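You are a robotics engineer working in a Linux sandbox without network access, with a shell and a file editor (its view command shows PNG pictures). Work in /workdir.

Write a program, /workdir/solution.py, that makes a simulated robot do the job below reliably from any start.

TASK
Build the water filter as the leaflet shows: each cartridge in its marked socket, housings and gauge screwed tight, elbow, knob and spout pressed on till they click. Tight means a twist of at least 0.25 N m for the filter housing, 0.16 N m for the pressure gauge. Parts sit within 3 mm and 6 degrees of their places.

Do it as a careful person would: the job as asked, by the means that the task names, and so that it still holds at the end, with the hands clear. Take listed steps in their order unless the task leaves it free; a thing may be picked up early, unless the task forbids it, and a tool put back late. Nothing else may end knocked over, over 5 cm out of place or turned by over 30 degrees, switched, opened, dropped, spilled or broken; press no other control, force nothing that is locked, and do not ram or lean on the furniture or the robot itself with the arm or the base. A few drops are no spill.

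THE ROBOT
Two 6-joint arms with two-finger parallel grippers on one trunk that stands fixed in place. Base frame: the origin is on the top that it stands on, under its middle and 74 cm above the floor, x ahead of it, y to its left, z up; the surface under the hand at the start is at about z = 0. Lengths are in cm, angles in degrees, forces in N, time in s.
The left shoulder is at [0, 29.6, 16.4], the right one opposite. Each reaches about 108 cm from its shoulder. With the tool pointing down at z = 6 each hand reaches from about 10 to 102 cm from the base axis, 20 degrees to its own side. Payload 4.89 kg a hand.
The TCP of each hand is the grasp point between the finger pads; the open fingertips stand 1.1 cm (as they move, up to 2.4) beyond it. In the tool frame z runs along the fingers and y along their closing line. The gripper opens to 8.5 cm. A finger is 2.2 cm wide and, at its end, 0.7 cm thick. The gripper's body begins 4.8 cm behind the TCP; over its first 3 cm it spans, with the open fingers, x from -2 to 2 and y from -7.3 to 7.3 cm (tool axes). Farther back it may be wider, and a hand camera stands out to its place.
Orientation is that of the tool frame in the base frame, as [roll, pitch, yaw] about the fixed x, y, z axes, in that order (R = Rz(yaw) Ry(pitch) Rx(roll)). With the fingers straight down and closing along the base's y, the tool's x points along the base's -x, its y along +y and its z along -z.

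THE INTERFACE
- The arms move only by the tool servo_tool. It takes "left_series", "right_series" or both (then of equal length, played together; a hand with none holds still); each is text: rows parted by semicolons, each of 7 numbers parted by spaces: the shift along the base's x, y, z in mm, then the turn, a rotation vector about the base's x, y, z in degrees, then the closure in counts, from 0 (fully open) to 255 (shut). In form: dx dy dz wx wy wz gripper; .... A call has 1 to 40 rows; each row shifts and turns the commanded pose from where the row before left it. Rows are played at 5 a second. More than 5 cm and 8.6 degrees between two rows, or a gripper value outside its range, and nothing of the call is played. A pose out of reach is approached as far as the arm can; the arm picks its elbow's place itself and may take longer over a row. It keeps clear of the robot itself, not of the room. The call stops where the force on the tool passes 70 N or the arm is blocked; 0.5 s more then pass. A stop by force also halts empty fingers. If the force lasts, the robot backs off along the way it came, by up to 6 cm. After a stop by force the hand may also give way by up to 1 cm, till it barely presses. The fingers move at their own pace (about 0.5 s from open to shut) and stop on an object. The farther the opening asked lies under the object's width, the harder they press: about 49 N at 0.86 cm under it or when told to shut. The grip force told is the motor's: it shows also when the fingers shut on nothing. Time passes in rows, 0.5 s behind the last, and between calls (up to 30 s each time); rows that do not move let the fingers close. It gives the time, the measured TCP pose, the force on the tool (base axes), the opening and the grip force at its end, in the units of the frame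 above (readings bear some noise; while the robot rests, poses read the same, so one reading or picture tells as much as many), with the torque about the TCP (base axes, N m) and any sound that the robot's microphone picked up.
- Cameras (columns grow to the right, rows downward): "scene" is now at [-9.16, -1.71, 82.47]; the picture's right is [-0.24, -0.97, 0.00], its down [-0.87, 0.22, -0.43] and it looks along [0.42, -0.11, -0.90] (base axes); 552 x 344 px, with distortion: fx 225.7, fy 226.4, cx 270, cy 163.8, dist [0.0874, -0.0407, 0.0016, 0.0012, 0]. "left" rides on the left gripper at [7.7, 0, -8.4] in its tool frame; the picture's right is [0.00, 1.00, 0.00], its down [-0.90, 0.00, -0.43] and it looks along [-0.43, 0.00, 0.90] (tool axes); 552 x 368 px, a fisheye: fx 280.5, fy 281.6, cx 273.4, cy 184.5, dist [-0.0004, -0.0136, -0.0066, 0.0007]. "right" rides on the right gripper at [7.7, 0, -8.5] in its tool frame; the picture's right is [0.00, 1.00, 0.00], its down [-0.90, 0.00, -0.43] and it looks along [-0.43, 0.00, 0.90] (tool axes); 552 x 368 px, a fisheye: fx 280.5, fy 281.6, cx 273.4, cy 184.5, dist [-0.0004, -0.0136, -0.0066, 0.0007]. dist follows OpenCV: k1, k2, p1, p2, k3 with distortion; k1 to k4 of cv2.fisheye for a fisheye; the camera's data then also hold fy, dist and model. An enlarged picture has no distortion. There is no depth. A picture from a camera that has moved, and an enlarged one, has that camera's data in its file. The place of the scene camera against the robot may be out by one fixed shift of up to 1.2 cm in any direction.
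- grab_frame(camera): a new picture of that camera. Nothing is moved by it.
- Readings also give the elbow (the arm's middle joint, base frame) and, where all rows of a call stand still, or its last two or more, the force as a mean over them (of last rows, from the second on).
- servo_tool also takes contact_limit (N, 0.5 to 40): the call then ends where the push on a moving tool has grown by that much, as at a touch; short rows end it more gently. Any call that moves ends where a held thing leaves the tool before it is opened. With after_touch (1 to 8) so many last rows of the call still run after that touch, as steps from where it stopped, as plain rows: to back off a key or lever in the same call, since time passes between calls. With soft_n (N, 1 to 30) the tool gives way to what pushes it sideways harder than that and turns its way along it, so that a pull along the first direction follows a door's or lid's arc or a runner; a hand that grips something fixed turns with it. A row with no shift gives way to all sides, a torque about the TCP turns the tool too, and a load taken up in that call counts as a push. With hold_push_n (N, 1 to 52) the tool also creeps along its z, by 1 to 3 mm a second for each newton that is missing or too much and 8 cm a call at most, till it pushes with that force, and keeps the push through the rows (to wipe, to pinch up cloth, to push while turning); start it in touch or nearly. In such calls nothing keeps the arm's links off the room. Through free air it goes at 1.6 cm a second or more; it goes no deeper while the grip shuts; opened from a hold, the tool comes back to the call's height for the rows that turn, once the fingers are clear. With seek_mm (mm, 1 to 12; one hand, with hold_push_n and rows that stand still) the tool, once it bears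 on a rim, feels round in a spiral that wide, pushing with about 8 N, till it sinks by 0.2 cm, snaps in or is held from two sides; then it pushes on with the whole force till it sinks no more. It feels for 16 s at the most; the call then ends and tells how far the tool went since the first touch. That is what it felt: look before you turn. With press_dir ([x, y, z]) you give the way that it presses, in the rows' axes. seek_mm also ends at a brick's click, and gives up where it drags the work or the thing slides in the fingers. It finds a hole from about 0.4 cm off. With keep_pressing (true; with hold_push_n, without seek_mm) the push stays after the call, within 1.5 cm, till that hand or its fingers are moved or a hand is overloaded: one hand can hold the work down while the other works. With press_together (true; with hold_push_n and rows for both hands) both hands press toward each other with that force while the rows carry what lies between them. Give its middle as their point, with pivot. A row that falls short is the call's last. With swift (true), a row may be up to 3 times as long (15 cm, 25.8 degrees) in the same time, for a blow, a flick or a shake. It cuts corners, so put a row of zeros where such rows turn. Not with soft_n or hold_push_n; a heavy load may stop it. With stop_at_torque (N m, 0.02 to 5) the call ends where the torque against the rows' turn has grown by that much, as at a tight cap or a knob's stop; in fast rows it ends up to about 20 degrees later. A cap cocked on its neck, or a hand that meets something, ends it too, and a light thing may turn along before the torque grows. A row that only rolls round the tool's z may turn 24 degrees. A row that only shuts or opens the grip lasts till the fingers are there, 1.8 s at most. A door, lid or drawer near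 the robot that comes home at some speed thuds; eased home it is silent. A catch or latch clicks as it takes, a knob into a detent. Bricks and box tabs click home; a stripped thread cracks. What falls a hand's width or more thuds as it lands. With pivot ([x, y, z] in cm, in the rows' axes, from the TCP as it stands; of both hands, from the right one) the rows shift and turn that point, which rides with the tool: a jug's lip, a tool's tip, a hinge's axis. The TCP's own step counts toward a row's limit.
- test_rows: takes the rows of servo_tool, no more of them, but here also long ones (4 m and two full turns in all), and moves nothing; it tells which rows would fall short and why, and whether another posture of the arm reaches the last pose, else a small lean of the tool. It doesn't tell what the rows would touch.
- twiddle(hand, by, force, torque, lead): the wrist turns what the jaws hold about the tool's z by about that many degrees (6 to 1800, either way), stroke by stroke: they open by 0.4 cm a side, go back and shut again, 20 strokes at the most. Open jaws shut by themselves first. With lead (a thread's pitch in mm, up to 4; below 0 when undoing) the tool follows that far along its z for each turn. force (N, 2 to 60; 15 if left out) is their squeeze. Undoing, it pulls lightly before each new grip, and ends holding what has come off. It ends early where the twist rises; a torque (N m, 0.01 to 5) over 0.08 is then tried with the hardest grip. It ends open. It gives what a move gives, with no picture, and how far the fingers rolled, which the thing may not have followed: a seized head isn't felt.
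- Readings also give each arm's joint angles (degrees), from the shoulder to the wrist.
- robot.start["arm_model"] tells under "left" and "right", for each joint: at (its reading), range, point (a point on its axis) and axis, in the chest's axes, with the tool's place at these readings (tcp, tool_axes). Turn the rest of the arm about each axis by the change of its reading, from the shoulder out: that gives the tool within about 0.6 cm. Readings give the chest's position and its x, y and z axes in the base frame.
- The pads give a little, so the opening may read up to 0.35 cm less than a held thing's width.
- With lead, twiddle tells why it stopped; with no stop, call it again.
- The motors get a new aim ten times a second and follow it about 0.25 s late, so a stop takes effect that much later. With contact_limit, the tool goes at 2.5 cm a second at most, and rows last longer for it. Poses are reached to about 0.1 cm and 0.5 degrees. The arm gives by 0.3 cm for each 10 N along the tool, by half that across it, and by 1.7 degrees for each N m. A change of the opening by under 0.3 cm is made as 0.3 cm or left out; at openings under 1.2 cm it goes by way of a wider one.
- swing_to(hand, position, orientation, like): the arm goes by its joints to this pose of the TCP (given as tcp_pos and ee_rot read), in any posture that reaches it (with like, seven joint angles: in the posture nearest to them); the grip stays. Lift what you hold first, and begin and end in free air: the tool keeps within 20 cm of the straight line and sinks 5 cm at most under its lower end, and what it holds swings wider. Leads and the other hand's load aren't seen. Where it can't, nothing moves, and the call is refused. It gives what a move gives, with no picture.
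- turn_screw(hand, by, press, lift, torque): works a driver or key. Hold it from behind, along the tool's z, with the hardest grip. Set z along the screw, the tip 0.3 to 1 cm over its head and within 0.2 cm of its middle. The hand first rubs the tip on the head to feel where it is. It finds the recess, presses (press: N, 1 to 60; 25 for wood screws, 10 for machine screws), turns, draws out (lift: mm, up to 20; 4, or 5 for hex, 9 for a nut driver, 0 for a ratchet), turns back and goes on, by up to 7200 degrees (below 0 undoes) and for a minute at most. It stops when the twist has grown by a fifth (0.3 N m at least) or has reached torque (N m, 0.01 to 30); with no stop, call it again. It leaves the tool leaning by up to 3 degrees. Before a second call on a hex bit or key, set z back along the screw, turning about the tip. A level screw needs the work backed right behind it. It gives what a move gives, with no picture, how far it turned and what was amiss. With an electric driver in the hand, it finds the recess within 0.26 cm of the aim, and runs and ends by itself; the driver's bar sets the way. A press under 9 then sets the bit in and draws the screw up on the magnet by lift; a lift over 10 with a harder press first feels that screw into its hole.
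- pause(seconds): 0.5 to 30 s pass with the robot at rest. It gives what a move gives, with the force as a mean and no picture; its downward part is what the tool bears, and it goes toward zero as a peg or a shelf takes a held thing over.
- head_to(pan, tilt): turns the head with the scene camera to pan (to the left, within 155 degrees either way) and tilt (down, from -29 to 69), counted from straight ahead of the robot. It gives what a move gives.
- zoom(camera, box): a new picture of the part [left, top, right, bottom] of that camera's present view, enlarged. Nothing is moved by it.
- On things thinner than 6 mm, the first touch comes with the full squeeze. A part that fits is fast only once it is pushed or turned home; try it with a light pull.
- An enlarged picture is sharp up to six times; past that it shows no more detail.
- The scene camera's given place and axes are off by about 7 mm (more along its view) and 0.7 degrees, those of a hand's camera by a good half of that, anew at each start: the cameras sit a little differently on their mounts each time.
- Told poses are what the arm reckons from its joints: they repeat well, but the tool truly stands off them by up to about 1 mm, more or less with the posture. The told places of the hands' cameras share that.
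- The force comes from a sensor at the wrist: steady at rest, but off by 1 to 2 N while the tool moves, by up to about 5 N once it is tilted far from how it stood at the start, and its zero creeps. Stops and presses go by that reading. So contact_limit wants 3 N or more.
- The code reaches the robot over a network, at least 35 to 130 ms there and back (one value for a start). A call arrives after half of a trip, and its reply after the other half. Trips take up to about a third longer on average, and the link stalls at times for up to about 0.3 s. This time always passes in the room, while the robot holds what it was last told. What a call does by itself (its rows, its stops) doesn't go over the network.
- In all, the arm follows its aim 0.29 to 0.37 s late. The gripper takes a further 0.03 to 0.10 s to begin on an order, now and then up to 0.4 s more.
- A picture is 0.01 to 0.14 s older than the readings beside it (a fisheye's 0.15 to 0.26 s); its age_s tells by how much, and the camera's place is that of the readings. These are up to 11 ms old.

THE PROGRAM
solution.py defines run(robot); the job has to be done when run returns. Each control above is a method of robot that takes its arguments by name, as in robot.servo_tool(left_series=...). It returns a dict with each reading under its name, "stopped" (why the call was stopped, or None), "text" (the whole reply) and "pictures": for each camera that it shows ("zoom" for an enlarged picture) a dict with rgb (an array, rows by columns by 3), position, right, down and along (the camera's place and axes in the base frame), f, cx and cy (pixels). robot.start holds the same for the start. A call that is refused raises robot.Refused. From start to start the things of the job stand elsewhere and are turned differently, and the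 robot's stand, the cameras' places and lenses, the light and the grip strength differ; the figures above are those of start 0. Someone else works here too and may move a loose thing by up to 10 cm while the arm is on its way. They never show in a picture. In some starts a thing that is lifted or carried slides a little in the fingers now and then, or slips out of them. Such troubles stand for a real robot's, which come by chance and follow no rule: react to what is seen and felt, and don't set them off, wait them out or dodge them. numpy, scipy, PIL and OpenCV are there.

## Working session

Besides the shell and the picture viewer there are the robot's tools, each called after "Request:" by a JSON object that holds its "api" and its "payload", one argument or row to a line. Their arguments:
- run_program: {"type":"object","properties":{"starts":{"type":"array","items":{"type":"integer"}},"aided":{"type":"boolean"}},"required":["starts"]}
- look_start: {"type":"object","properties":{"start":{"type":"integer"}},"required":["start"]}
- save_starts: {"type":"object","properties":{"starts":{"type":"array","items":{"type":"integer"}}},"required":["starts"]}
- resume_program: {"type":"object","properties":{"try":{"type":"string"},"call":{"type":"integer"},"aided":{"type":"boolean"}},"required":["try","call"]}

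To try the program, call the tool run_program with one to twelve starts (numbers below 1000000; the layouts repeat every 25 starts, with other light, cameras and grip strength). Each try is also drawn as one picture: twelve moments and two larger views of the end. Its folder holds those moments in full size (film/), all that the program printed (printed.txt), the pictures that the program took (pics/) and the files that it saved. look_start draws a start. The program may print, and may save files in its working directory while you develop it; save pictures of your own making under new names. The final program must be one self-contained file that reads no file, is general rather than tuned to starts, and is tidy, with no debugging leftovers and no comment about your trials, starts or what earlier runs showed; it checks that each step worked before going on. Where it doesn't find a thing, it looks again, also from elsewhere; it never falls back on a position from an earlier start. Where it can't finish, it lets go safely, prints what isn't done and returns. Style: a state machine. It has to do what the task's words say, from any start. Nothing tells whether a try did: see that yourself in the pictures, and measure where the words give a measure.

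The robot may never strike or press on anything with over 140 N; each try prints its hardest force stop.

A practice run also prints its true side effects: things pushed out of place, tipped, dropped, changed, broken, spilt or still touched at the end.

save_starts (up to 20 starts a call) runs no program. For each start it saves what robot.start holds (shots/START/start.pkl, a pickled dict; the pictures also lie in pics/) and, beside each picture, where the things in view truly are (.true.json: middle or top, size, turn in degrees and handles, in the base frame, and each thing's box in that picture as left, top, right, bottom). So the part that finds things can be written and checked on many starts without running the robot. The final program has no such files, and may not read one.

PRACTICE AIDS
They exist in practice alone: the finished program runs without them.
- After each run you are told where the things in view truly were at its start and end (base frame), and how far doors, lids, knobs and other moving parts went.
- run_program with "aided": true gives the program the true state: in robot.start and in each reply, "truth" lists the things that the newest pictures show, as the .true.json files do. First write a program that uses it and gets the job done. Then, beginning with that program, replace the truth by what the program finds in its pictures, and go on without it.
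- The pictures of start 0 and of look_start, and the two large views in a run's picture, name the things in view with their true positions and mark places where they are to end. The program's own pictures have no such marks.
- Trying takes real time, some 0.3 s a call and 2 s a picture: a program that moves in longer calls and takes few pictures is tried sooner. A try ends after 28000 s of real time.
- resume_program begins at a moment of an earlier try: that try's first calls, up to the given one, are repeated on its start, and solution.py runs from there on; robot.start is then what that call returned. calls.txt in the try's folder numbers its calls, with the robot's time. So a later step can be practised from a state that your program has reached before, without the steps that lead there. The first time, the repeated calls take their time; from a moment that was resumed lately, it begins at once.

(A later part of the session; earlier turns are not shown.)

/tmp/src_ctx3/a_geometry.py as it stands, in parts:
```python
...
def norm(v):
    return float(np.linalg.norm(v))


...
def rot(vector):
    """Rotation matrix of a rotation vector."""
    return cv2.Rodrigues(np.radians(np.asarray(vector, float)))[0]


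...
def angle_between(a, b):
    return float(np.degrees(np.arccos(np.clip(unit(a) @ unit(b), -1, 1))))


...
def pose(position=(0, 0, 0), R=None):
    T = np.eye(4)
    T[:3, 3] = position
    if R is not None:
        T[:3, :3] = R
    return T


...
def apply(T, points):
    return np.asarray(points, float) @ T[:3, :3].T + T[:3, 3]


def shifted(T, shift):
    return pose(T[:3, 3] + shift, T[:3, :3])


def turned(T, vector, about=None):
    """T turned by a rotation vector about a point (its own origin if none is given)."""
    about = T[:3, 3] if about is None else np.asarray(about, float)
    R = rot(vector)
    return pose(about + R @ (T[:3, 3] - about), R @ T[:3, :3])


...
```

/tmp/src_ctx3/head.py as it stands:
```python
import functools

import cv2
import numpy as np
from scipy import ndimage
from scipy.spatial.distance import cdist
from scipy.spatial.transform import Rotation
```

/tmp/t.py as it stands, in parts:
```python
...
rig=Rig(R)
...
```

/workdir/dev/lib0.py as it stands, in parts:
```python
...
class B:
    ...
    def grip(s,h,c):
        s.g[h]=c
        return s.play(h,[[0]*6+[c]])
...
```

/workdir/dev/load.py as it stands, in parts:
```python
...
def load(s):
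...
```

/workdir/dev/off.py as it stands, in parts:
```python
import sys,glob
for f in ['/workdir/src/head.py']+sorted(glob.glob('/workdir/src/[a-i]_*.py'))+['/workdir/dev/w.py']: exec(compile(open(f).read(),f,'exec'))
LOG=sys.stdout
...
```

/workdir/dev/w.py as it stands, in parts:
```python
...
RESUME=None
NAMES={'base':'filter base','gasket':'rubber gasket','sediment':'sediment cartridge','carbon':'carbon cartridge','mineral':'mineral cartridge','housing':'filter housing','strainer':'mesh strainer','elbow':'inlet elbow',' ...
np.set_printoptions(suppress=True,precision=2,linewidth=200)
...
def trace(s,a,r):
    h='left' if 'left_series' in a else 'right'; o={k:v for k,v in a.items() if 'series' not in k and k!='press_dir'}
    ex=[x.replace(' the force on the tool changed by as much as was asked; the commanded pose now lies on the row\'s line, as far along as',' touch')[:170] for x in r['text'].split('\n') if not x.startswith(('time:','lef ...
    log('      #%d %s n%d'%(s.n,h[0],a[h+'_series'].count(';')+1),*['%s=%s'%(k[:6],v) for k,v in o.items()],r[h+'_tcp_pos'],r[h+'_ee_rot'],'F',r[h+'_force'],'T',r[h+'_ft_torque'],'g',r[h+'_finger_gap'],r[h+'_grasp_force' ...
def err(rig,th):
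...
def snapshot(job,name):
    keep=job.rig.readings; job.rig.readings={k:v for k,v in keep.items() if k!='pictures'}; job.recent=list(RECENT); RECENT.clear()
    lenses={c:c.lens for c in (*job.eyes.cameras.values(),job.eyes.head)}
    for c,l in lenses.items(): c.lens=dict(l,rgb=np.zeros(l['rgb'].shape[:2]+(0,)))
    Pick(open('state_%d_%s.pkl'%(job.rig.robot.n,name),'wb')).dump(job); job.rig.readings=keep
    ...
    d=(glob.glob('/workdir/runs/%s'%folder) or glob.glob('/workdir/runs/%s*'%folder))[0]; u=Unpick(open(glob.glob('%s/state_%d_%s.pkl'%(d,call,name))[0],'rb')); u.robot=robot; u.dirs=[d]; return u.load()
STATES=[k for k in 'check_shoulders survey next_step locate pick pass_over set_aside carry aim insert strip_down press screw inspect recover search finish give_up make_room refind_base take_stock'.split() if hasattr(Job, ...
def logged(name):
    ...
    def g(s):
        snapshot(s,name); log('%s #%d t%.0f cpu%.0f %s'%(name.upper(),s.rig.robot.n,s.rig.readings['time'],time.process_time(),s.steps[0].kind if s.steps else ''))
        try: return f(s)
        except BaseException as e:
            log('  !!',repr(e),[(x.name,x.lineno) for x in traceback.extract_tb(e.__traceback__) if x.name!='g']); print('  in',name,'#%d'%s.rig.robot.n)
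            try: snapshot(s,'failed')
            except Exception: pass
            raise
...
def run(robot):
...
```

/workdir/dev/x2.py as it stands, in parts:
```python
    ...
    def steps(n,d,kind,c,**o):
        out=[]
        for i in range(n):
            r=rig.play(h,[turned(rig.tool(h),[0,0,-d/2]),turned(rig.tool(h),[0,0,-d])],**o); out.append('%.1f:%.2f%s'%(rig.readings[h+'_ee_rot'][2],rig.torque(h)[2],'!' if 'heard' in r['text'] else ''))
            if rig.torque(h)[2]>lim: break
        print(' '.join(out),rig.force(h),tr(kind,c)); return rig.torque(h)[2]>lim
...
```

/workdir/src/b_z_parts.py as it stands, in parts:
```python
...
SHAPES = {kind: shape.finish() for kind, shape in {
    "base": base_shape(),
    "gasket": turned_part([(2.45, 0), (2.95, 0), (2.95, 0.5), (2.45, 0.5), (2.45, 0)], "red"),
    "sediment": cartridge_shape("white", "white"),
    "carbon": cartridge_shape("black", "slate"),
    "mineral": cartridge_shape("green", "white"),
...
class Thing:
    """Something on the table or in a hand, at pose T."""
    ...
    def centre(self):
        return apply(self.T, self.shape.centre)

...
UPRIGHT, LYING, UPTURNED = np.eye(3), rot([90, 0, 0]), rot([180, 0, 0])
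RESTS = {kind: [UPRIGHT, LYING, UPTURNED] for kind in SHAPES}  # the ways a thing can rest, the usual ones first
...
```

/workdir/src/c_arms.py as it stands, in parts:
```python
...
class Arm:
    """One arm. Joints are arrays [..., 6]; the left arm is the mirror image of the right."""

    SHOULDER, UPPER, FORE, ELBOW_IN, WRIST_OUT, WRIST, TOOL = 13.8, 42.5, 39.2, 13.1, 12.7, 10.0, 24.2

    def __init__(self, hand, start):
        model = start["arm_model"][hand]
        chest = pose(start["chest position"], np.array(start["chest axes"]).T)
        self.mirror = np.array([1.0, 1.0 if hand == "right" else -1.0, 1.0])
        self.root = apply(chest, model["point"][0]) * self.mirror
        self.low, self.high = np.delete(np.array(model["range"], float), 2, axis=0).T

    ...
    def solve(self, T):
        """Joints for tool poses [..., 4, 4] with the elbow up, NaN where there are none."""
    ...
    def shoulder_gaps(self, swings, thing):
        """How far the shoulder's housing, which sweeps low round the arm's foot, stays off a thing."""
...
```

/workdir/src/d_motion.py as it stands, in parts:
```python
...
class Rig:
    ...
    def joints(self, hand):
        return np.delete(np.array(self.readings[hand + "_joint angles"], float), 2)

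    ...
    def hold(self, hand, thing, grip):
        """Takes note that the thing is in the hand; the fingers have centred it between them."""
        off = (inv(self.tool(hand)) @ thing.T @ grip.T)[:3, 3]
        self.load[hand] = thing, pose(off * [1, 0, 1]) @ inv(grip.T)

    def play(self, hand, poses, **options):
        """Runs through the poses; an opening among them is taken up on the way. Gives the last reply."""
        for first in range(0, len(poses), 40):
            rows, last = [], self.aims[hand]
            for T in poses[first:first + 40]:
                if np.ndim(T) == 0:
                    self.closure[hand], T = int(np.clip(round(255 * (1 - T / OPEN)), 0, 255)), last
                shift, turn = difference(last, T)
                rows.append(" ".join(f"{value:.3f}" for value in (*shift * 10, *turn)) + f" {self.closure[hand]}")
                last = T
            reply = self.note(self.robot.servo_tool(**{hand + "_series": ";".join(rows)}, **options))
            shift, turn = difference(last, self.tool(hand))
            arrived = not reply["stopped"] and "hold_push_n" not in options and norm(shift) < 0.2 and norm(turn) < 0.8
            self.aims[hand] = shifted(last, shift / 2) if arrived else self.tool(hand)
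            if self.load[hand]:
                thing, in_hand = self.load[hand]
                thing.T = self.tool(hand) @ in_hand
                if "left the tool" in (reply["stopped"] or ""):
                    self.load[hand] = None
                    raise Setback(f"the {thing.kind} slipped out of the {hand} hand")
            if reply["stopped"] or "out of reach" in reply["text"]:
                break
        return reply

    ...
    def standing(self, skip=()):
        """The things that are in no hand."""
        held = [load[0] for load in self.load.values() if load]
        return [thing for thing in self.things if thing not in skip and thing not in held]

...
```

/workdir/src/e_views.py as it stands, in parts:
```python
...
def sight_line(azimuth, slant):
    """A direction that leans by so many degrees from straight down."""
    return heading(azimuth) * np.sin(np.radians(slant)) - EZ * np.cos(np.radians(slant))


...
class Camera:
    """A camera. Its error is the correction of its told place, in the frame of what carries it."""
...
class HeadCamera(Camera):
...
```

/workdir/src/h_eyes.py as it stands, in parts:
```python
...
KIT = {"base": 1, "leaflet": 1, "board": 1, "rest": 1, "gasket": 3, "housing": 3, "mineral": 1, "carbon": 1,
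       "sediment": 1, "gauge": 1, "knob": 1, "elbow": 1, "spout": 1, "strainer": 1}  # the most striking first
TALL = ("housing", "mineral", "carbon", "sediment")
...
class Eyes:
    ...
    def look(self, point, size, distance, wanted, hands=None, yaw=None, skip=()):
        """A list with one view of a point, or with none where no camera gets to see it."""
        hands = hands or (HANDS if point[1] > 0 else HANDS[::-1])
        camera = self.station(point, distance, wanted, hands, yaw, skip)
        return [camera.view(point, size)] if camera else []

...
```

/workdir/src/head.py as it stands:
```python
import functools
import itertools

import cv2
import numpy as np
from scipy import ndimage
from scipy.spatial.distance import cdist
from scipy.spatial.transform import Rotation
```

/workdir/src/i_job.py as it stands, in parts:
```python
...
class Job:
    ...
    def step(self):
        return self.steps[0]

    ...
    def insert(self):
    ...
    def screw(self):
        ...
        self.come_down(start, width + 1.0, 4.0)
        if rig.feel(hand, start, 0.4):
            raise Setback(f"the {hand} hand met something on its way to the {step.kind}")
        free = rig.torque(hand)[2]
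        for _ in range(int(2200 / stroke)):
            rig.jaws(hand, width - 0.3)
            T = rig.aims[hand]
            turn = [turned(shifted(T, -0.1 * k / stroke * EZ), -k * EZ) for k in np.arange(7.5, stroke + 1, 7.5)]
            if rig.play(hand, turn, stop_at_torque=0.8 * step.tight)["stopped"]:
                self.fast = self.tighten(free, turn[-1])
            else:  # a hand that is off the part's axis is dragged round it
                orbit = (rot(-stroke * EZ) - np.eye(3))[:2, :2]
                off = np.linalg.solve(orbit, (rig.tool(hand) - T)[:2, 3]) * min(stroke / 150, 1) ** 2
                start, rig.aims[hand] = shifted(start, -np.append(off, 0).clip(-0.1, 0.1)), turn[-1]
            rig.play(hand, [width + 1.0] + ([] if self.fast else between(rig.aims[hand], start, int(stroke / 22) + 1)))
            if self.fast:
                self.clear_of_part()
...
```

```bash
cd /workdir; export OMP_NUM_THREADS=1 OPENBLAS_NUM_THREADS=1; cat > dev/dry.py <<'E'
# kinematic dry run with true perception:  python3 dev/dry.py [-v] layouts...
import sys,glob,json,pickle,time,traceback
for f in ['/workdir/src/head.py']+sorted(glob.glob('/workdir/src/[a-i]_*.py')): exec(compile(open(f).read(),f,'exec'))
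np.set_printoptions(suppress=True,precision=1,linewidth=200)
NAMES={'filter base':'base','rubber gasket':'gasket','sediment cartridge':'sediment','carbon cartridge':'carbon','mineral cartridge':'mineral','filter housing':'housing','mesh strainer':'strainer','inlet elbow':'elbow','pressure gauge':'gauge','tap knob':'knob','swan-neck spout':'spout','water filter leaflet':'leaflet','gasket rest':'rest','fittings board':'board'}
def truth_of(n):
    seen={}
    for s in (n,n+25,n+50):
      for f in glob.glob('/workdir/shots/%d/pics/*.true.json'%s):
        d=json.load(open(f))
        for t in (d if isinstance(d,list) else d['things']):
            if t['name'] in NAMES and abs(t['centre'][1])<85: seen[t['name'],round(t['centre'][0]/2+.26),round(t['centre'][1]/2+.26)]=t
    for f in glob.glob('/workdir/runs/*_start%d/view_[1-7]?_*.pkl'%n)[:40]:
        for t in pickle.load(open(f,'rb')).get('truth') or []:
            if t['name'] in NAMES and abs(t['centre'][1])<85: seen[t['name'],round(t['centre'][0]/2+.26),round(t['centre'][1]/2+.26)]=t
    return list(seen.values())
def to_thing(t):
    k=NAMES[t['name']]; R=np.eye(3); yaw=t['yaw']
    if t['tilt']>45 and k!='leaflet': R=RESTS[k][0] if k in('elbow','spout') else LYING
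    if k=='elbow': yaw+=180
    if k=='spout' and t['tilt']>45 and t['centre'][2]>1.2: R=rot([t['tilt'],0,0])
    T=pose((0,0,0),rot([0,0,yaw])@R); T[:3,3]=t['centre']-apply(T,SHAPES[k].centre)
    T[2,3]-=min(apply(T,SHAPES[k].skin)[:,2].min(),0); return Thing(k,T)
def layout(n):
    out=[]
    for t in map(to_thing,truth_of(n)):
        if all(o.kind!=t.kind or norm(o.centre-t.centre)>3 for o in out) and sum(o.kind==t.kind for o in out)<KIT[t.kind]: out.append(t)
    g=[t for t in out if t.kind=='gasket']
    if not any(t.kind=='rest' for t in out) and len(g)==3: out.append(Thing('rest',pose(np.mean([t.centre for t in g],0)*[1,1,0],g[0].T[:3,:3])))
    return out
class Dry:
    Refused=type('Refused',(Exception,),{})
    def __init__(s,n):
        s.start=pickle.load(open('/workdir/shots/%d/start.pkl'%n,'rb')); s.r={k:v for k,v in s.start.items() if k!='pictures'}; s.r['text']=''; s.n=0; s.hold={'left':0,'right':0}; s.T={}; s.r['time']=0
    def servo_tool(s,**a):
        h='left' if 'left_series' in a else 'right'; rig=s.job.rig; T=rig.aims[h]; s.n+=1; s.r['text']=''
        for row in a[h+'_series'].split(';'):
            v=np.array(row.split(),float); T2=shifted(turned(T,v[3:6]),v[:3]/10); q=rig.arms[h].solve(T2); s.r['time']+=0.2
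            if norm(v[:3])>50 or (norm(v[3:6])>8.6 and not(norm(v[3:6])<24 and angle_between(np.abs(v[3:6]),np.abs(T[:3,2]))<1)): raise s.Refused('row too long %s'%v)
            if not np.isfinite(q).all(): s.r['text']='out of reach'; s.say('REACH',h,T2[:3,3]); break
            if np.abs(q-np.delete(s.r[h+'_joint angles'],2)).max()>60: s.say('JUMP',h,q)
            T=T2; s.r[h+'_joint angles']=np.insert(q,2,0); gap=8.5*(1-v[6]/255)
            if gap>s.hold[h]: s.hold[h]=0
            s.r[h+'_finger_gap']=max(gap,s.hold[h])
            for t in s.true:
                if t.kind in TALL and t in rig.standing()+[t]*(t not in rig.things) and np.min(rig.arms[h].shoulder_gaps([q[0]],t))<0: s.say('SHOULDER',h,t.kind)
        s.r[h+'_tcp_pos']=T[:3,3].copy(); s.r[h+'_ee_rot']=Rotation.from_matrix(T[:3,:3]).as_euler('xyz',degrees=True); s.r['time']+=0.7
        return dict(s.r,stopped='torque' if 'stop_at_torque' in a else None)
    def head_to(s,**a): return dict(s.r)
    def say(s,*a):
        m=' '.join(map(str,a))
        if m not in s.notes: s.notes.append(m)
class V:
    def __init__(s,c): s.camera=c
    def closer(s,t): return s
    def expect(s,t): pass
    def share(s,t): return 1
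Camera.view=lambda s,p,z: V(s); Camera.learn_table=lambda s,v: None; HeadCamera.face=lambda s,p: None
Eyes.follow=Eyes.weigh_up=Eyes.anchor=lambda s,*a,**k: 0.8
Eyes.seating=lambda s,*a,**k:(0.8,np.zeros(3),np.zeros(3))
def discover(s,kind,views,spots,count,least,searching=False):
    new=[t for t in s.rig.robot.true if t.kind==kind and t not in s.rig.things and np.linalg.norm(spots-t.centre[:2],axis=1).min()<1][:count]
    s.rig.things+=new; return [(0.8,t) for t in new]
Eyes.discover=discover; Eyes.take_stock=lambda s,v: None
def calibrate(s,hand,base,overview):
    away=-90 if hand=='left' else 90; n=sum(len(s.look(base.centre,30,d,sight_line(az,sl),(hand,),yaw,[base])) for az,sl,d,yaw in ((0,0,40,0),(0,0,24,180),(away,36,30,away+180),(away+120,36,30,away+300),(away-120,36,30,away+60)))
    if n<4: s.rig.robot.say('calib',hand,n)
    return 0.8
Eyes.calibrate=calibrate
_g=Job.grasp
def grasp(s,hand,grip):
    j=s.rig.jaws
    def jaws(h,g): s.rig.robot.hold[h]=grip.width; return j(h,g)
    s.rig.jaws=jaws
    try: _g(s,hand,grip)
    finally: del s.rig.jaws
    s.rig.robot.trail.append('%s%s%.0f'%(hand[0].upper(),grip.way[0],(25*grip.cost)**.5))
Job.grasp=grasp
def push(s,*a,**k): s.rig.clicked=True
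Job.push=push; Job.tighten=lambda s,*a: True
def wrapped(name,after):
    f=getattr(Job,name)
    def g(s,*a): r=f(s,*a); after(s,r); return r
    g.__name__=name; setattr(Job,name,g)
wrapped('carry',lambda s,r: s.watcher or s.rig.robot.trail.append('nowatch'))
wrapped('set_aside',lambda s,r: s.rig.robot.trail.append('ASIDE'))
wrapped('next_step',lambda s,r: s.steps and s.rig.robot.trail.append('|'+s.step.kind[:3]))
def dry(n,change=None):
    rb=Dry(n); rb.true=layout(n); rb.notes=[]; rb.trail=[]; job=rb.job=Job(rb); t0=time.process_time()
    if change: change(job,rb.true)
    kinds=[t.kind for t in rb.true]; lack=[k for k,c in KIT.items() if kinds.count(k)<c]
    job.steps=[st for i,st in enumerate(job.steps) if sum(x.kind==st.kind for x in job.steps[:i])<kinds.count(st.kind)]
    KIT0=dict(KIT); KIT.update({k:kinds.count(k) for k in KIT}); out=[]
    globals()['print']=lambda *a: out.append(' '.join(map(str,a))[:90])
    count=[0]; ns=job.next_step
    def limited():
        count[0]+=1
        if count[0]>40: raise RuntimeError('loop')
        return ns()
    job.next_step=limited
    try: job.run()
    except Exception as e: out.append('CRASH '+repr(e)+str([(x.name,x.lineno) for x in traceback.extract_tb(e.__traceback__)][-4:]))
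    del globals()['print']; KIT.update(KIT0)
    tr=' '.join(rb.trail).replace(' |','|'); print(n,'OK' if not job.steps else 'FAIL','t%.0f cpu%.0f'%(rb.r['time'],time.process_time()-t0),'lack',lack,tr[:330] if VERB or job.steps else ' '.join(x for x in tr.split('|') if 'ASIDE' in x or 'nowatch' in x)[:200],rb.notes[:4] or '',list(dict.fromkeys(out))[:4] or '',flush=True)
    return job
VERB='-v' in sys.argv
if __name__=='__main__' and sys.argv[0].endswith('dry.py'):
    for n in [int(a) for a in sys.argv[1:] if a.isdigit()]: dry(n)
E
ls shots | tr '\n' ' '; (python3 dev/dry.py -v 0 1 > /tmp/d1.txt 2>&1 & python3 dev/dry.py -v 13 2 > /tmp/d2.txt 2>&1; wait); cat /tmp/d1.txt /tmp/d2.txt
```

```text
0 1 10 11 12 13 14 15 16 17 18 19 2 20 21 22 23 24 3 4 5 6 7 8 9 0 FAIL t1010 cpu38 lack [] |gas Rt0|gas Lt0|gas Lt0|sed Rt0|car Lt0|min Lt0|hou Rs0 Lt0|hou Rt0|hou Rs0 Lt0|str Lt0|elb|elb|elb|elb|elb|elb|elb|elb|elb|elb|elb|elb|elb|elb|elb ['REACH right [ 16.  -10.2  23. ]'] ['setback: neither hand can take the elbow', 'not done: elbow, gauge, knob, spout']
1 FAIL t221 cpu11 lack [] |gas|gas|gas|gas|gas|gas|gas|gas|gas|gas|gas|gas|gas|gas|gas  ['setback: neither hand can take the gasket', 'not done: gasket, gasket, gasket, sediment, carbon, mineral, housing, housing, housing, st']
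13 OK t1250 cpu54 lack [] |gas Lt0|gas Rt0|gas Lt0|sed Rt0|car Rt0|min Lt0|hou Ls0 Rt0|hou Rt45|hou Rs0 Lt0|str Lt0|elb Ls0 Rt22|gau Rt12|kno Rt0|spo Ls0 Rt22 ['REACH left [16.  10.4 19.2]', 'REACH left [15.5 10.  22. ]'] 
2 FAIL t366 cpu11 lack ['board'] |gas Rt0|gas Rt0|gas|gas|gas|gas|gas|gas|gas|gas|gas|gas|gas|gas|gas|gas|gas  ['setback: neither hand can take the gasket', 'not done: gasket, sediment, carbon, mineral, housing, housing, housing, strainer, elbow, g']
```

```bash
cd /workdir && ls && ls src dev && wc -l src/*
```

```text
__pycache__
dev
pics
runs
shots
solution.py
src
start0
tab.py
dev:
build.sh
diag.py
dry.py
e1.py
e2.py
e3.py
e4.py
e5.py
ed.py
grid.py
guided.py
last.sh
lg.sh
lib0.py
load.py
mbase.py
mbase2.py
meas.py
mk.sh
mon.sh
mont.py
mparts.py
mparts2.py
off.py
reach.py
rect.py
shapes0.py
sv.py
t1.py
w.py
x0.py
x1.py
x2.py
x3.py
x5.py

src:
a_geometry.py
b_shapes.py
b_z_parts.py
c_arms.py
d_motion.py
e_views.py
f_match.py
g_grips.py
h_eyes.py
head.py
i_job.py
   101 src/a_geometry.py
   203 src/b_shapes.py
   102 src/b_z_parts.py
   156 src/c_arms.py
   345 src/d_motion.py
   184 src/e_views.py
   215 src/f_match.py
   208 src/g_grips.py
   235 src/h_eyes.py
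     8 src/head.py
   456 src/i_job.py
  2213 total
```

```bash
cd /workdir && cat src/head.py src/a_geometry.py src/b_z_parts.py src/c_arms.py
```

```text
import functools
import itertools

import cv2
import numpy as np
from scipy import ndimage
from scipy.spatial.distance import cdist
from scipy.spatial.transform import Rotation
# ----------------------------------------------------------------------------
# Poses: 4 x 4 matrices, lengths in cm, angles in degrees
# ----------------------------------------------------------------------------
EX, EY, EZ = np.eye(3)
FLIP = np.diag([-1.0, 1.0, -1.0])  # the tool with its fingers straight down


def norm(v):
    return float(np.linalg.norm(v))


def unit(v):
    v = np.asarray(v, float)
    return v / (np.linalg.norm(v, axis=-1, keepdims=True) + 1e-12)


def rot(vector):
    """Rotation matrix of a rotation vector."""
    return cv2.Rodrigues(np.radians(np.asarray(vector, float)))[0]


def rotvec(R):
    return Rotation.from_matrix(R).as_rotvec(degrees=True)


def angle_between(a, b):
    return float(np.degrees(np.arccos(np.clip(unit(a) @ unit(b), -1, 1))))


def rot_between(a, b):
    """The shortest rotation that takes direction a to direction b."""
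    axis = np.cross(a, b)
    return rot(unit(axis if norm(axis) > 1e-9 else across(a)) * angle_between(a, b))


def across(a):
    """Some unit vector at right angles to a."""
    return unit(np.cross(a, EZ if abs(unit(a)[2]) < 0.9 else EX))


def heading(degrees):
    return np.array([np.cos(np.radians(degrees)), np.sin(np.radians(degrees)), 0.0])


def yaw_of(v):
    return float(np.degrees(np.arctan2(v[1], v[0])))


def wrap(degrees):
    return (degrees + 180.0) % 360.0 - 180.0


def pose(position=(0, 0, 0), R=None):
    T = np.eye(4)
    T[:3, 3] = position
    if R is not None:
        T[:3, :3] = R
    return T


def frame(position, z, y):
    """The pose whose z axis is z and whose y axis is as near to y as can be."""
    z = unit(z)
    x = unit(np.cross(y, z))
    return pose(position, np.column_stack([x, np.cross(z, x), z]))


def inv(T):
    return pose(-T[:3, :3].T @ T[:3, 3], T[:3, :3].T)


def apply(T, points):
    return np.asarray(points, float) @ T[:3, :3].T + T[:3, 3]


def shifted(T, shift):
    return pose(T[:3, 3] + shift, T[:3, :3])


def turned(T, vector, about=None):
    """T turned by a rotation vector about a point (its own origin if none is given)."""
    about = T[:3, 3] if about is None else np.asarray(about, float)
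    R = rot(vector)
    return pose(about + R @ (T[:3, 3] - about), R @ T[:3, :3])


def twist(six):
    return pose(six[:3], rot(six[3:]))


def difference(A, B):
    """Shift and rotation vector that lead from A to B."""
    return B[:3, 3] - A[:3, 3], rotvec(B[:3, :3] @ A[:3, :3].T)


def between(A, B, count):
    """Poses on the straight way from A (left out) to B."""
    shift, turn = difference(A, B)
    return [pose(A[:3, 3] + shift * k / count, rot(turn * k / count) @ A[:3, :3]) for k in range(1, count + 1)]




# ----------------------------------------------------------------------------
# The kit: every part has its origin at its foot, z along its axis, x to its side arm
# ----------------------------------------------------------------------------
PLATE = 3.0
COLLARS = [(-8.4, 2.8), (0.0, 2.8), (8.4, 2.8)]
PORT_IN, PORT_BAR, PORT_TAP, PORT_OUT = (-10.8, -4.4), (-4.2, -4.4), (4.2, -4.4), (10.8, -4.4)


def turned_part(profile, material):
    return Shape().lathe([0, 0, 0], EZ, profile, material)


def base_shape():
    shape = Shape().box([0, 0, 1.45], [13.47, 6.97, 1.45], "white")
    shape.mark([-2.87, -1.0, PLATE], 0.53, "black").mark([5.55, -1.0, PLATE], 0.53, "green")
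    for collar in COLLARS:
        shape.lathe([*collar, 0], EZ, [(2.34, PLATE), (2.34, 4.38), (2.26, 4.5), (2.05, 4.5), (2.05, 3.0),
                                       (0.5, 3.0), (0.5, 4.1), (0.4, 4.2), (0, 4.2)], "grey")
    shape.lathe([*PORT_IN, 0], EZ, [(1.1, PLATE), (1.1, 4.5), (0.82, 4.5), (0.66, 4.3, "hole"), (0.66, 3), (0, 3)], "grey")
    shape.lathe([*PORT_BAR, 0], EZ, [(0.5, 3.5), (0.5, 4.55), (0.4, 4.65), (0, 4.65)], "brass")
    shape.lathe([*PORT_TAP, 0], EZ, [(1.3, PLATE), (1.3, 3.7), (1.1, 3.9), (0.4, 3.9, "brass"), (0.4, 5), (0, 5)], "chrome")
    return shape.lathe([*PORT_OUT, 0], EZ, [(1.2, PLATE), (1.2, 3.7), (1, 3.9), (0.5, 3.9), (0.5, 5.3), (0, 5.3)], "chrome")


def cartridge_shape(body, caps):
    return turned_part([(0, 2, "hole"), (0.62, 2), (0.62, 0.15, caps), (0.78, 0), (1.8, 0), (1.8, 0.7), (1.75, 0.7, body),
                        (1.75, 9.3, caps), (1.8, 9.3), (1.8, 9.87), (1.67, 10), (0.78, 10), (0.62, 9.85, "hole"), (0.62, 8), (0, 8)], caps)


def elbow_shape():
    shape = turned_part([(0, 1.2), (0.62, 1.2), (0.62, 0), (1.0, 0), (1.0, 0.22, "blue"), (1.0, 0.38, "white"),
                         (1.0, 2.7), (0.7, 3.0), (0, 3.0)], "white")
    return shape.lathe([0, 0, 2.1], EX, [(0.75, 0.6), (0.75, 2.3), (0.52, 2.3, "blue"), (0.52, 2.62), (0, 2.62)], "white")


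def spout_shape():
    shape = turned_part([(0, 0), (0.9, 0), (0.9, 3.1), (0.43, 3.5)], "chrome")
    bend = [(2.25 - 2.25 * np.cos(a), 0, 7.2 + 2.25 * np.sin(a)) for a in np.radians(np.arange(0, 181, 22.5))]
    shape.tube([(0, 0, 3.5), *bend, (4.5, 0, 6.1)], 0.43, "chrome")
    return shape.lathe([4.5, 0, 0], EZ, [(0, 5.6), (0.5, 5.6), (0.5, 6.1), (0.43, 6.1)], "chrome")


def rest_shape():
    shape = Shape().box([0, 0, 0.25], [12.0, 3.4, 0.25], "wood")
    return shape.box([0, 1.35, 1.0], [12.0, 0.5, 0.5], "wood").box([0, -1.35, 1.0], [12.0, 0.5, 0.5], "wood")


def board_shape():
    shape = Shape().box([0, 0, 0.5], [14.0, 3.2, 0.5], "wood")
    for x, radius in ((-5.5, 0.5), (0, 0.4), (5.5, 0.35), (11, 0.45)):
        shape.lathe([x, 0, 1], EZ, [(radius, 0), (radius, 1.3), (0, 1.3)], "wood")
    return shape.lathe([-11, 0, 1], EZ, [(1.1, 0), (1.1, 1.3), (0.7, 1.3, "hole"), (0.7, 0), (0, 0)], "wood")


def leaflet_shape():
    return Shape().box([0, 0, 0.15], [21, 9.6, 0.15], "white").box([0, -2.1, 13.4], [21, 0.1, 15], "paper", -30)


SHAPES = {kind: shape.finish() for kind, shape in {
    "base": base_shape(),
    "gasket": turned_part([(2.45, 0), (2.95, 0), (2.95, 0.5), (2.45, 0.5), (2.45, 0)], "red"),
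    "sediment": cartridge_shape("white", "white"),
    "carbon": cartridge_shape("black", "slate"),
    "mineral": cartridge_shape("green", "white"),
    "housing": turned_part([(0, 9.9), (2.45, 9.9), (2.45, 8.2, "clear"), (2.45, 1.4, "blue"), (2.45, 0), (2.95, 0),
                            (2.95, 1.4), (2.75, 1.4, "clear"), (2.75, 8.2, "blue"), (2.87, 8.2), (2.87, 10.05),
                            (2.42, 10.55), (0, 10.7)], "blue"),
    "strainer": turned_part([(0, 0), (0.6, 0), (0.6, 0.25, "grey"), (0.6, 2.3, "white"), (0.6, 2.5), (0.5, 2.6), (0, 2.6)], "white"),
    "elbow": elbow_shape(),
    "gauge": turned_part([(0, 0), (0.88, 0), (0.88, 0.92, "chrome"), (1.65, 0.92), (1.9, 1.2), (1.9, 2.8), (1.72, 3.0, "white"),
                          (0, 3.0)], "brass"),
    "knob": turned_part([(0, 0), (1.18, 0), (1.18, 1.5), (1.4, 1.5), (1.4, 2.5), (1.1, 2.8), (0, 2.8)], "blue"),
    "spout": spout_shape(),
    "rest": rest_shape(),
    "board": board_shape(),
    "leaflet": leaflet_shape(),
}.items()}


class Thing:
    """Something on the table or in a hand, at pose T."""

    def __init__(self, kind, T):
        self.kind, self.T, self.shape = kind, T, SHAPES[kind]

    @property
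    def centre(self):
        return apply(self.T, self.shape.centre)

    def distance(self, points):
        return self.shape.distance(apply(inv(self.T), points))


FLATS = {"base": PLATE, "board": 1.0, "rest": 1.5}  # things that others may rest on, and how high
UPRIGHT, LYING, UPTURNED = np.eye(3), rot([90, 0, 0]), rot([180, 0, 0])
RESTS = {kind: [UPRIGHT, LYING, UPTURNED] for kind in SHAPES}  # the ways a thing can rest, the usual ones first
RESTS.update(gasket=[UPRIGHT], elbow=[rot([-90, 0, 0]) @ rot([0, 0, 6.5]), LYING @ rot([0, 0, -6.5]), UPRIGHT, UPTURNED],
             spout=[rot([94.3, 0, 0]) @ rot([0, 0, -3]), rot([-94.3, 0, 0]) @ rot([0, 0, 3])])
USUAL_RESTS = {"housing": 2}
FACING = {"leaflet": range(-120, -59, 4)}  # the leaflet stands behind the work and faces the robot
# ----------------------------------------------------------------------------
# The arms: kinematics, bodies and free paths
# ----------------------------------------------------------------------------
HANDS = ("left", "right")
OTHER = {"left": "right", "right": "left"}
JOINT_MARGIN = 2.5


class Arm:
    """One arm. Joints are arrays [..., 6]; the left arm is the mirror image of the right."""

    SHOULDER, UPPER, FORE, ELBOW_IN, WRIST_OUT, WRIST, TOOL = 13.8, 42.5, 39.2, 13.1, 12.7, 10.0, 24.2

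    def __init__(self, hand, start):
        model = start["arm_model"][hand]
        chest = pose(start["chest position"], np.array(start["chest axes"]).T)
        self.mirror = np.array([1.0, 1.0 if hand == "right" else -1.0, 1.0])
        self.root = apply(chest, model["point"][0]) * self.mirror
        self.low, self.high = np.delete(np.array(model["range"], float), 2, axis=0).T

    def chain(self, q):
        """Points and directions along the arm, and the tool's pose."""
        a = np.radians(np.asarray(q, float))[..., None]
        out = np.cos(a[..., 0, :]) * EX + np.sin(a[..., 0, :]) * EY
        side = np.cross(EZ, out)
        fore_angle = a[..., 1, :] + a[..., 2, :]
        pitch = fore_angle - a[..., 3, :]
        upper = np.sin(a[..., 1, :]) * out + np.cos(a[..., 1, :]) * EZ
        fore = np.sin(fore_angle) * out + np.cos(fore_angle) * EZ
        link = np.cos(pitch) * out - np.sin(pitch) * EZ
        z = np.sin(a[..., 4, :]) * np.cross(side, link) + np.cos(a[..., 4, :]) * side
        x = -np.cos(a[..., 5, :]) * link - np.sin(a[..., 5, :]) * np.cross(z, link)
        shoulder = self.root + self.SHOULDER * side
        elbow = shoulder + self.UPPER * upper
        wrist1 = elbow - self.ELBOW_IN * side + self.FORE * fore
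        wrist2 = wrist1 + self.WRIST_OUT * side
        wrist3 = wrist2 + self.WRIST * link
        m = self.mirror
        T = np.zeros(z.shape[:-1] + (4, 4))
        T[..., :3, 0], T[..., :3, 2] = x * m, z * m
        T[..., :3, 1], T[..., :3, 3], T[..., 3, 3] = np.cross(z * m, x * m), (wrist3 + self.TOOL * z) * m, 1
        return T, [v * m for v in (shoulder, elbow, wrist1, wrist2, wrist3, side, upper, fore, link, z)]

    def tool(self, q):
        return self.chain(q)[0]

    def solve(self, T):
        """Joints for tool poses [..., 4, 4] with the elbow up, NaN where there are none."""
        T = np.asarray(T)
        x, z = T[..., :3, 0] * self.mirror, T[..., :3, 2] * self.mirror
        wrist3 = T[..., :3, 3] * self.mirror - self.TOOL * z - self.root
        offset = self.SHOULDER - self.ELBOW_IN + self.WRIST_OUT
        with np.errstate(invalid="ignore"):
            q1 = np.arctan2(wrist3[..., 1], wrist3[..., 0]) - np.arcsin(offset / np.hypot(wrist3[..., 0], wrist3[..., 1]))
            out = np.cos(q1)[..., None] * EX + np.sin(q1)[..., None] * EY
            side = np.cross(EZ, out)
            q5 = np.arccos(np.clip((z * side).sum(-1), -1, 1))
            link = unit(np.cross(z, side))
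            pitch = np.arctan2(-link[..., 2], (link * out).sum(-1))
            wrist2 = wrist3 - self.WRIST * link
            ahead, up = (wrist2 * out).sum(-1), wrist2[..., 2]
            q3 = np.arccos((ahead ** 2 + up ** 2 - self.UPPER ** 2 - self.FORE ** 2) / (2 * self.UPPER * self.FORE))
            q2 = np.arctan2(ahead, up) - np.arctan2(self.FORE * np.sin(q3), self.UPPER + self.FORE * np.cos(q3))
            q6 = np.arctan2(-(x * np.cross(z, link)).sum(-1), -(x * link).sum(-1))
            q = np.degrees(np.stack([q1, q2, q3, q2 + q3 - pitch, q5, q6], -1))
            middle = (self.low + self.high) / 2
            q = middle + wrap(q - middle)
            return np.where(self.allows(q)[..., None], q, np.nan)

    def allows(self, q):
        inside = ((q > self.low + JOINT_MARGIN) & (q < self.high - JOINT_MARGIN)).all(-1)
        a = np.radians(q)
        ahead = (self.UPPER * np.sin(a[..., 1]) + self.FORE * np.sin(a[..., 1] + a[..., 2])
                 + self.WRIST * np.cos(a[..., 1] + a[..., 2] - a[..., 3]))
        return inside & (q[..., 4] > 15) & (q[..., 4] < 165) & (q[..., 2] > 15) & (ahead > 12)

    def shoulder_gaps(self, swings, thing):
        """How far the shoulder's housing, which sweeps low round the arm's foot, stays off a thing."""
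        if norm((thing.centre * self.mirror - self.root)[:2]) > 23 + thing.shape.reach:
            return 9.0
        x, y, z = (apply(thing.T, thing.shape.skin) * self.mirror - self.root).T
        cos, sin = np.cos(np.radians(swings))[:, None], np.sin(np.radians(swings))[:, None]
        ahead, side = x * cos + y * sin, y * cos - x * sin
        return np.maximum(np.hypot(ahead, z) - 7.5, np.abs(side - 10.3) - 10.3).min(1)

    def links(self, q):
        """The arm as capsules from the foot out: both ends [..., n, 3] and the radii."""
        T, (shoulder, elbow, w1, w2, w3, side, upper, fore, link, z) = self.chain(q)
        root = self.root * self.mirror + 0 * shoulder
        inner = elbow - self.ELBOW_IN * side

        def held(*point):
            return T[..., :3, :3] @ np.array(point, float) + T[..., :3, 3]

        capsules = [
            (root - 16 * EZ, root - 10 * EZ, 7.0),
            (root - 10 * EZ, root + 2 * EZ, 6.0),
            (shoulder - 10 * side, shoulder + 2 * side, 6.0),
            (shoulder, shoulder + 40 * upper, 5.0),
            (inner + 2 * side, inner + 14 * side, 5.5),
            (inner + fore, inner + 39 * fore, 3.8),
            (w1 - 2 * side, w1 + 12 * side, 4.0),
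            (w2 - link, w2 + 11 * link, 4.0),
            (w3 - 2 * z, w3 + 6 * z, 4.0),
            (held(0, 0, -18), held(0, 0, -12), 4.0),
            (held(-3.8, 0, -10.3), held(8.0, 0, -10.1), 2.5),
            (held(0, -5.4, -8), held(0, 5.4, -8), 2.1),
            (held(0, -5.6, -4.5), held(0, 5.6, -4.5), 2.0),
            (held(0, -4.4, -0.3), held(0, 4.4, -0.3), 1.8),
        ]
        a, b, radius = zip(*capsules)
        return np.stack(a, -2), np.stack(b, -2), np.array(radius)


def segment_gaps(a0, a1, b0, b1):
    """Least distances between segments; the arguments broadcast."""
    u, v, w = a1 - a0, b1 - b0, a0 - b0
    uu, vv, uv, uw, vw = (u * u).sum(-1), (v * v).sum(-1), (u * v).sum(-1), (u * w).sum(-1), (v * w).sum(-1)
    s = np.clip((uv * vw - vv * uw) / (uu * vv - uv * uv + 1e-6), 0, 1)
    t = np.clip((uv * s + vw) / vv, 0, 1)
    s = np.clip((uv * t - uw) / uu, 0, 1)
    return np.linalg.norm(w + u * s[..., None] - v * t[..., None], axis=-1)


def fingertip(gap):
    """How far the fingertips stand beyond the TCP."""
    return min(2.42, np.sqrt(32.66 - (gap / 2 - 0.5) ** 2) - 3.22)


@functools.lru_cache(maxsize=None)
def hand_balls(gap):
    """The gripper at an opening as balls (x, y, z, radius) in the tool frame."""
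    tip, half = fingertip(gap), gap / 2
    knuckle = np.array([half + 2.55, tip - 5.1])
    driver = np.array([np.interp(gap, [0, 3.5, 8.5], [5.6, 6.2, 6.3]), np.interp(gap, [0, 3.5, 8.5], [-6.4, -7.3, -8.9])])
    pad = [(0, 0), (0.7, 0)] + [(y, z) for z in (0.6, 1.2, 2.0, 2.8, 3.7) for y in (0, 1.35)]
    finger = [(x, half + y, tip - z, 0) for x in (-1.1, -0.4, 0.4, 1.1) for y, z in pad]
    for a, b, width in (([half + 0.9, tip - 3.9], knuckle, 0.75), (knuckle, driver, 0.75),
                        ([half + 0.8, tip - 4.1], [1.3, -7.9], 1.35)):
        finger += [(x, y, z, 0.7) for y, z in np.linspace(a, b, 5) for x in (-width, 0, width)]
    finger = np.array(finger)
    body = [(x, y, -6.1, 1.3) for x in (-0.7, 0.7) for y in (-1.5, 0, 1.5)]
    body += [(0, y, z, 2.4) for y in (-2.5, 0, 2.5) for z in (-8.0, -10)]
    body += [(0, 0, z, 4.0) for z in (-12.5, -14.5, -16.5)]
    body += [(x, 0, z, 2.0) for x in (-4.2, 4.8, 7.3, 8.7) for z in (-9.6, -11)]
    return np.vstack([finger, finger * [1, -1, 1, 1], body])


@functools.lru_cache(maxsize=None)
def hand_shape(gap):
    """The gripper at an opening as boxes that hide what is behind them."""
    tip, shape = fingertip(gap), Shape().box([0, 0, -8.5], [2.1, 6.6, 3.4], "black")
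    for side in (1, -1):
        shape.box([0, side * (gap / 2 + 0.68), tip - 1.85], [1.12, 0.7, 1.9], "black")
        shape.box([0, side * (gap / 2 + 2.0), tip - 5.6], [1.6, 1.9, 2.0], "black")
    return shape.finish()
```

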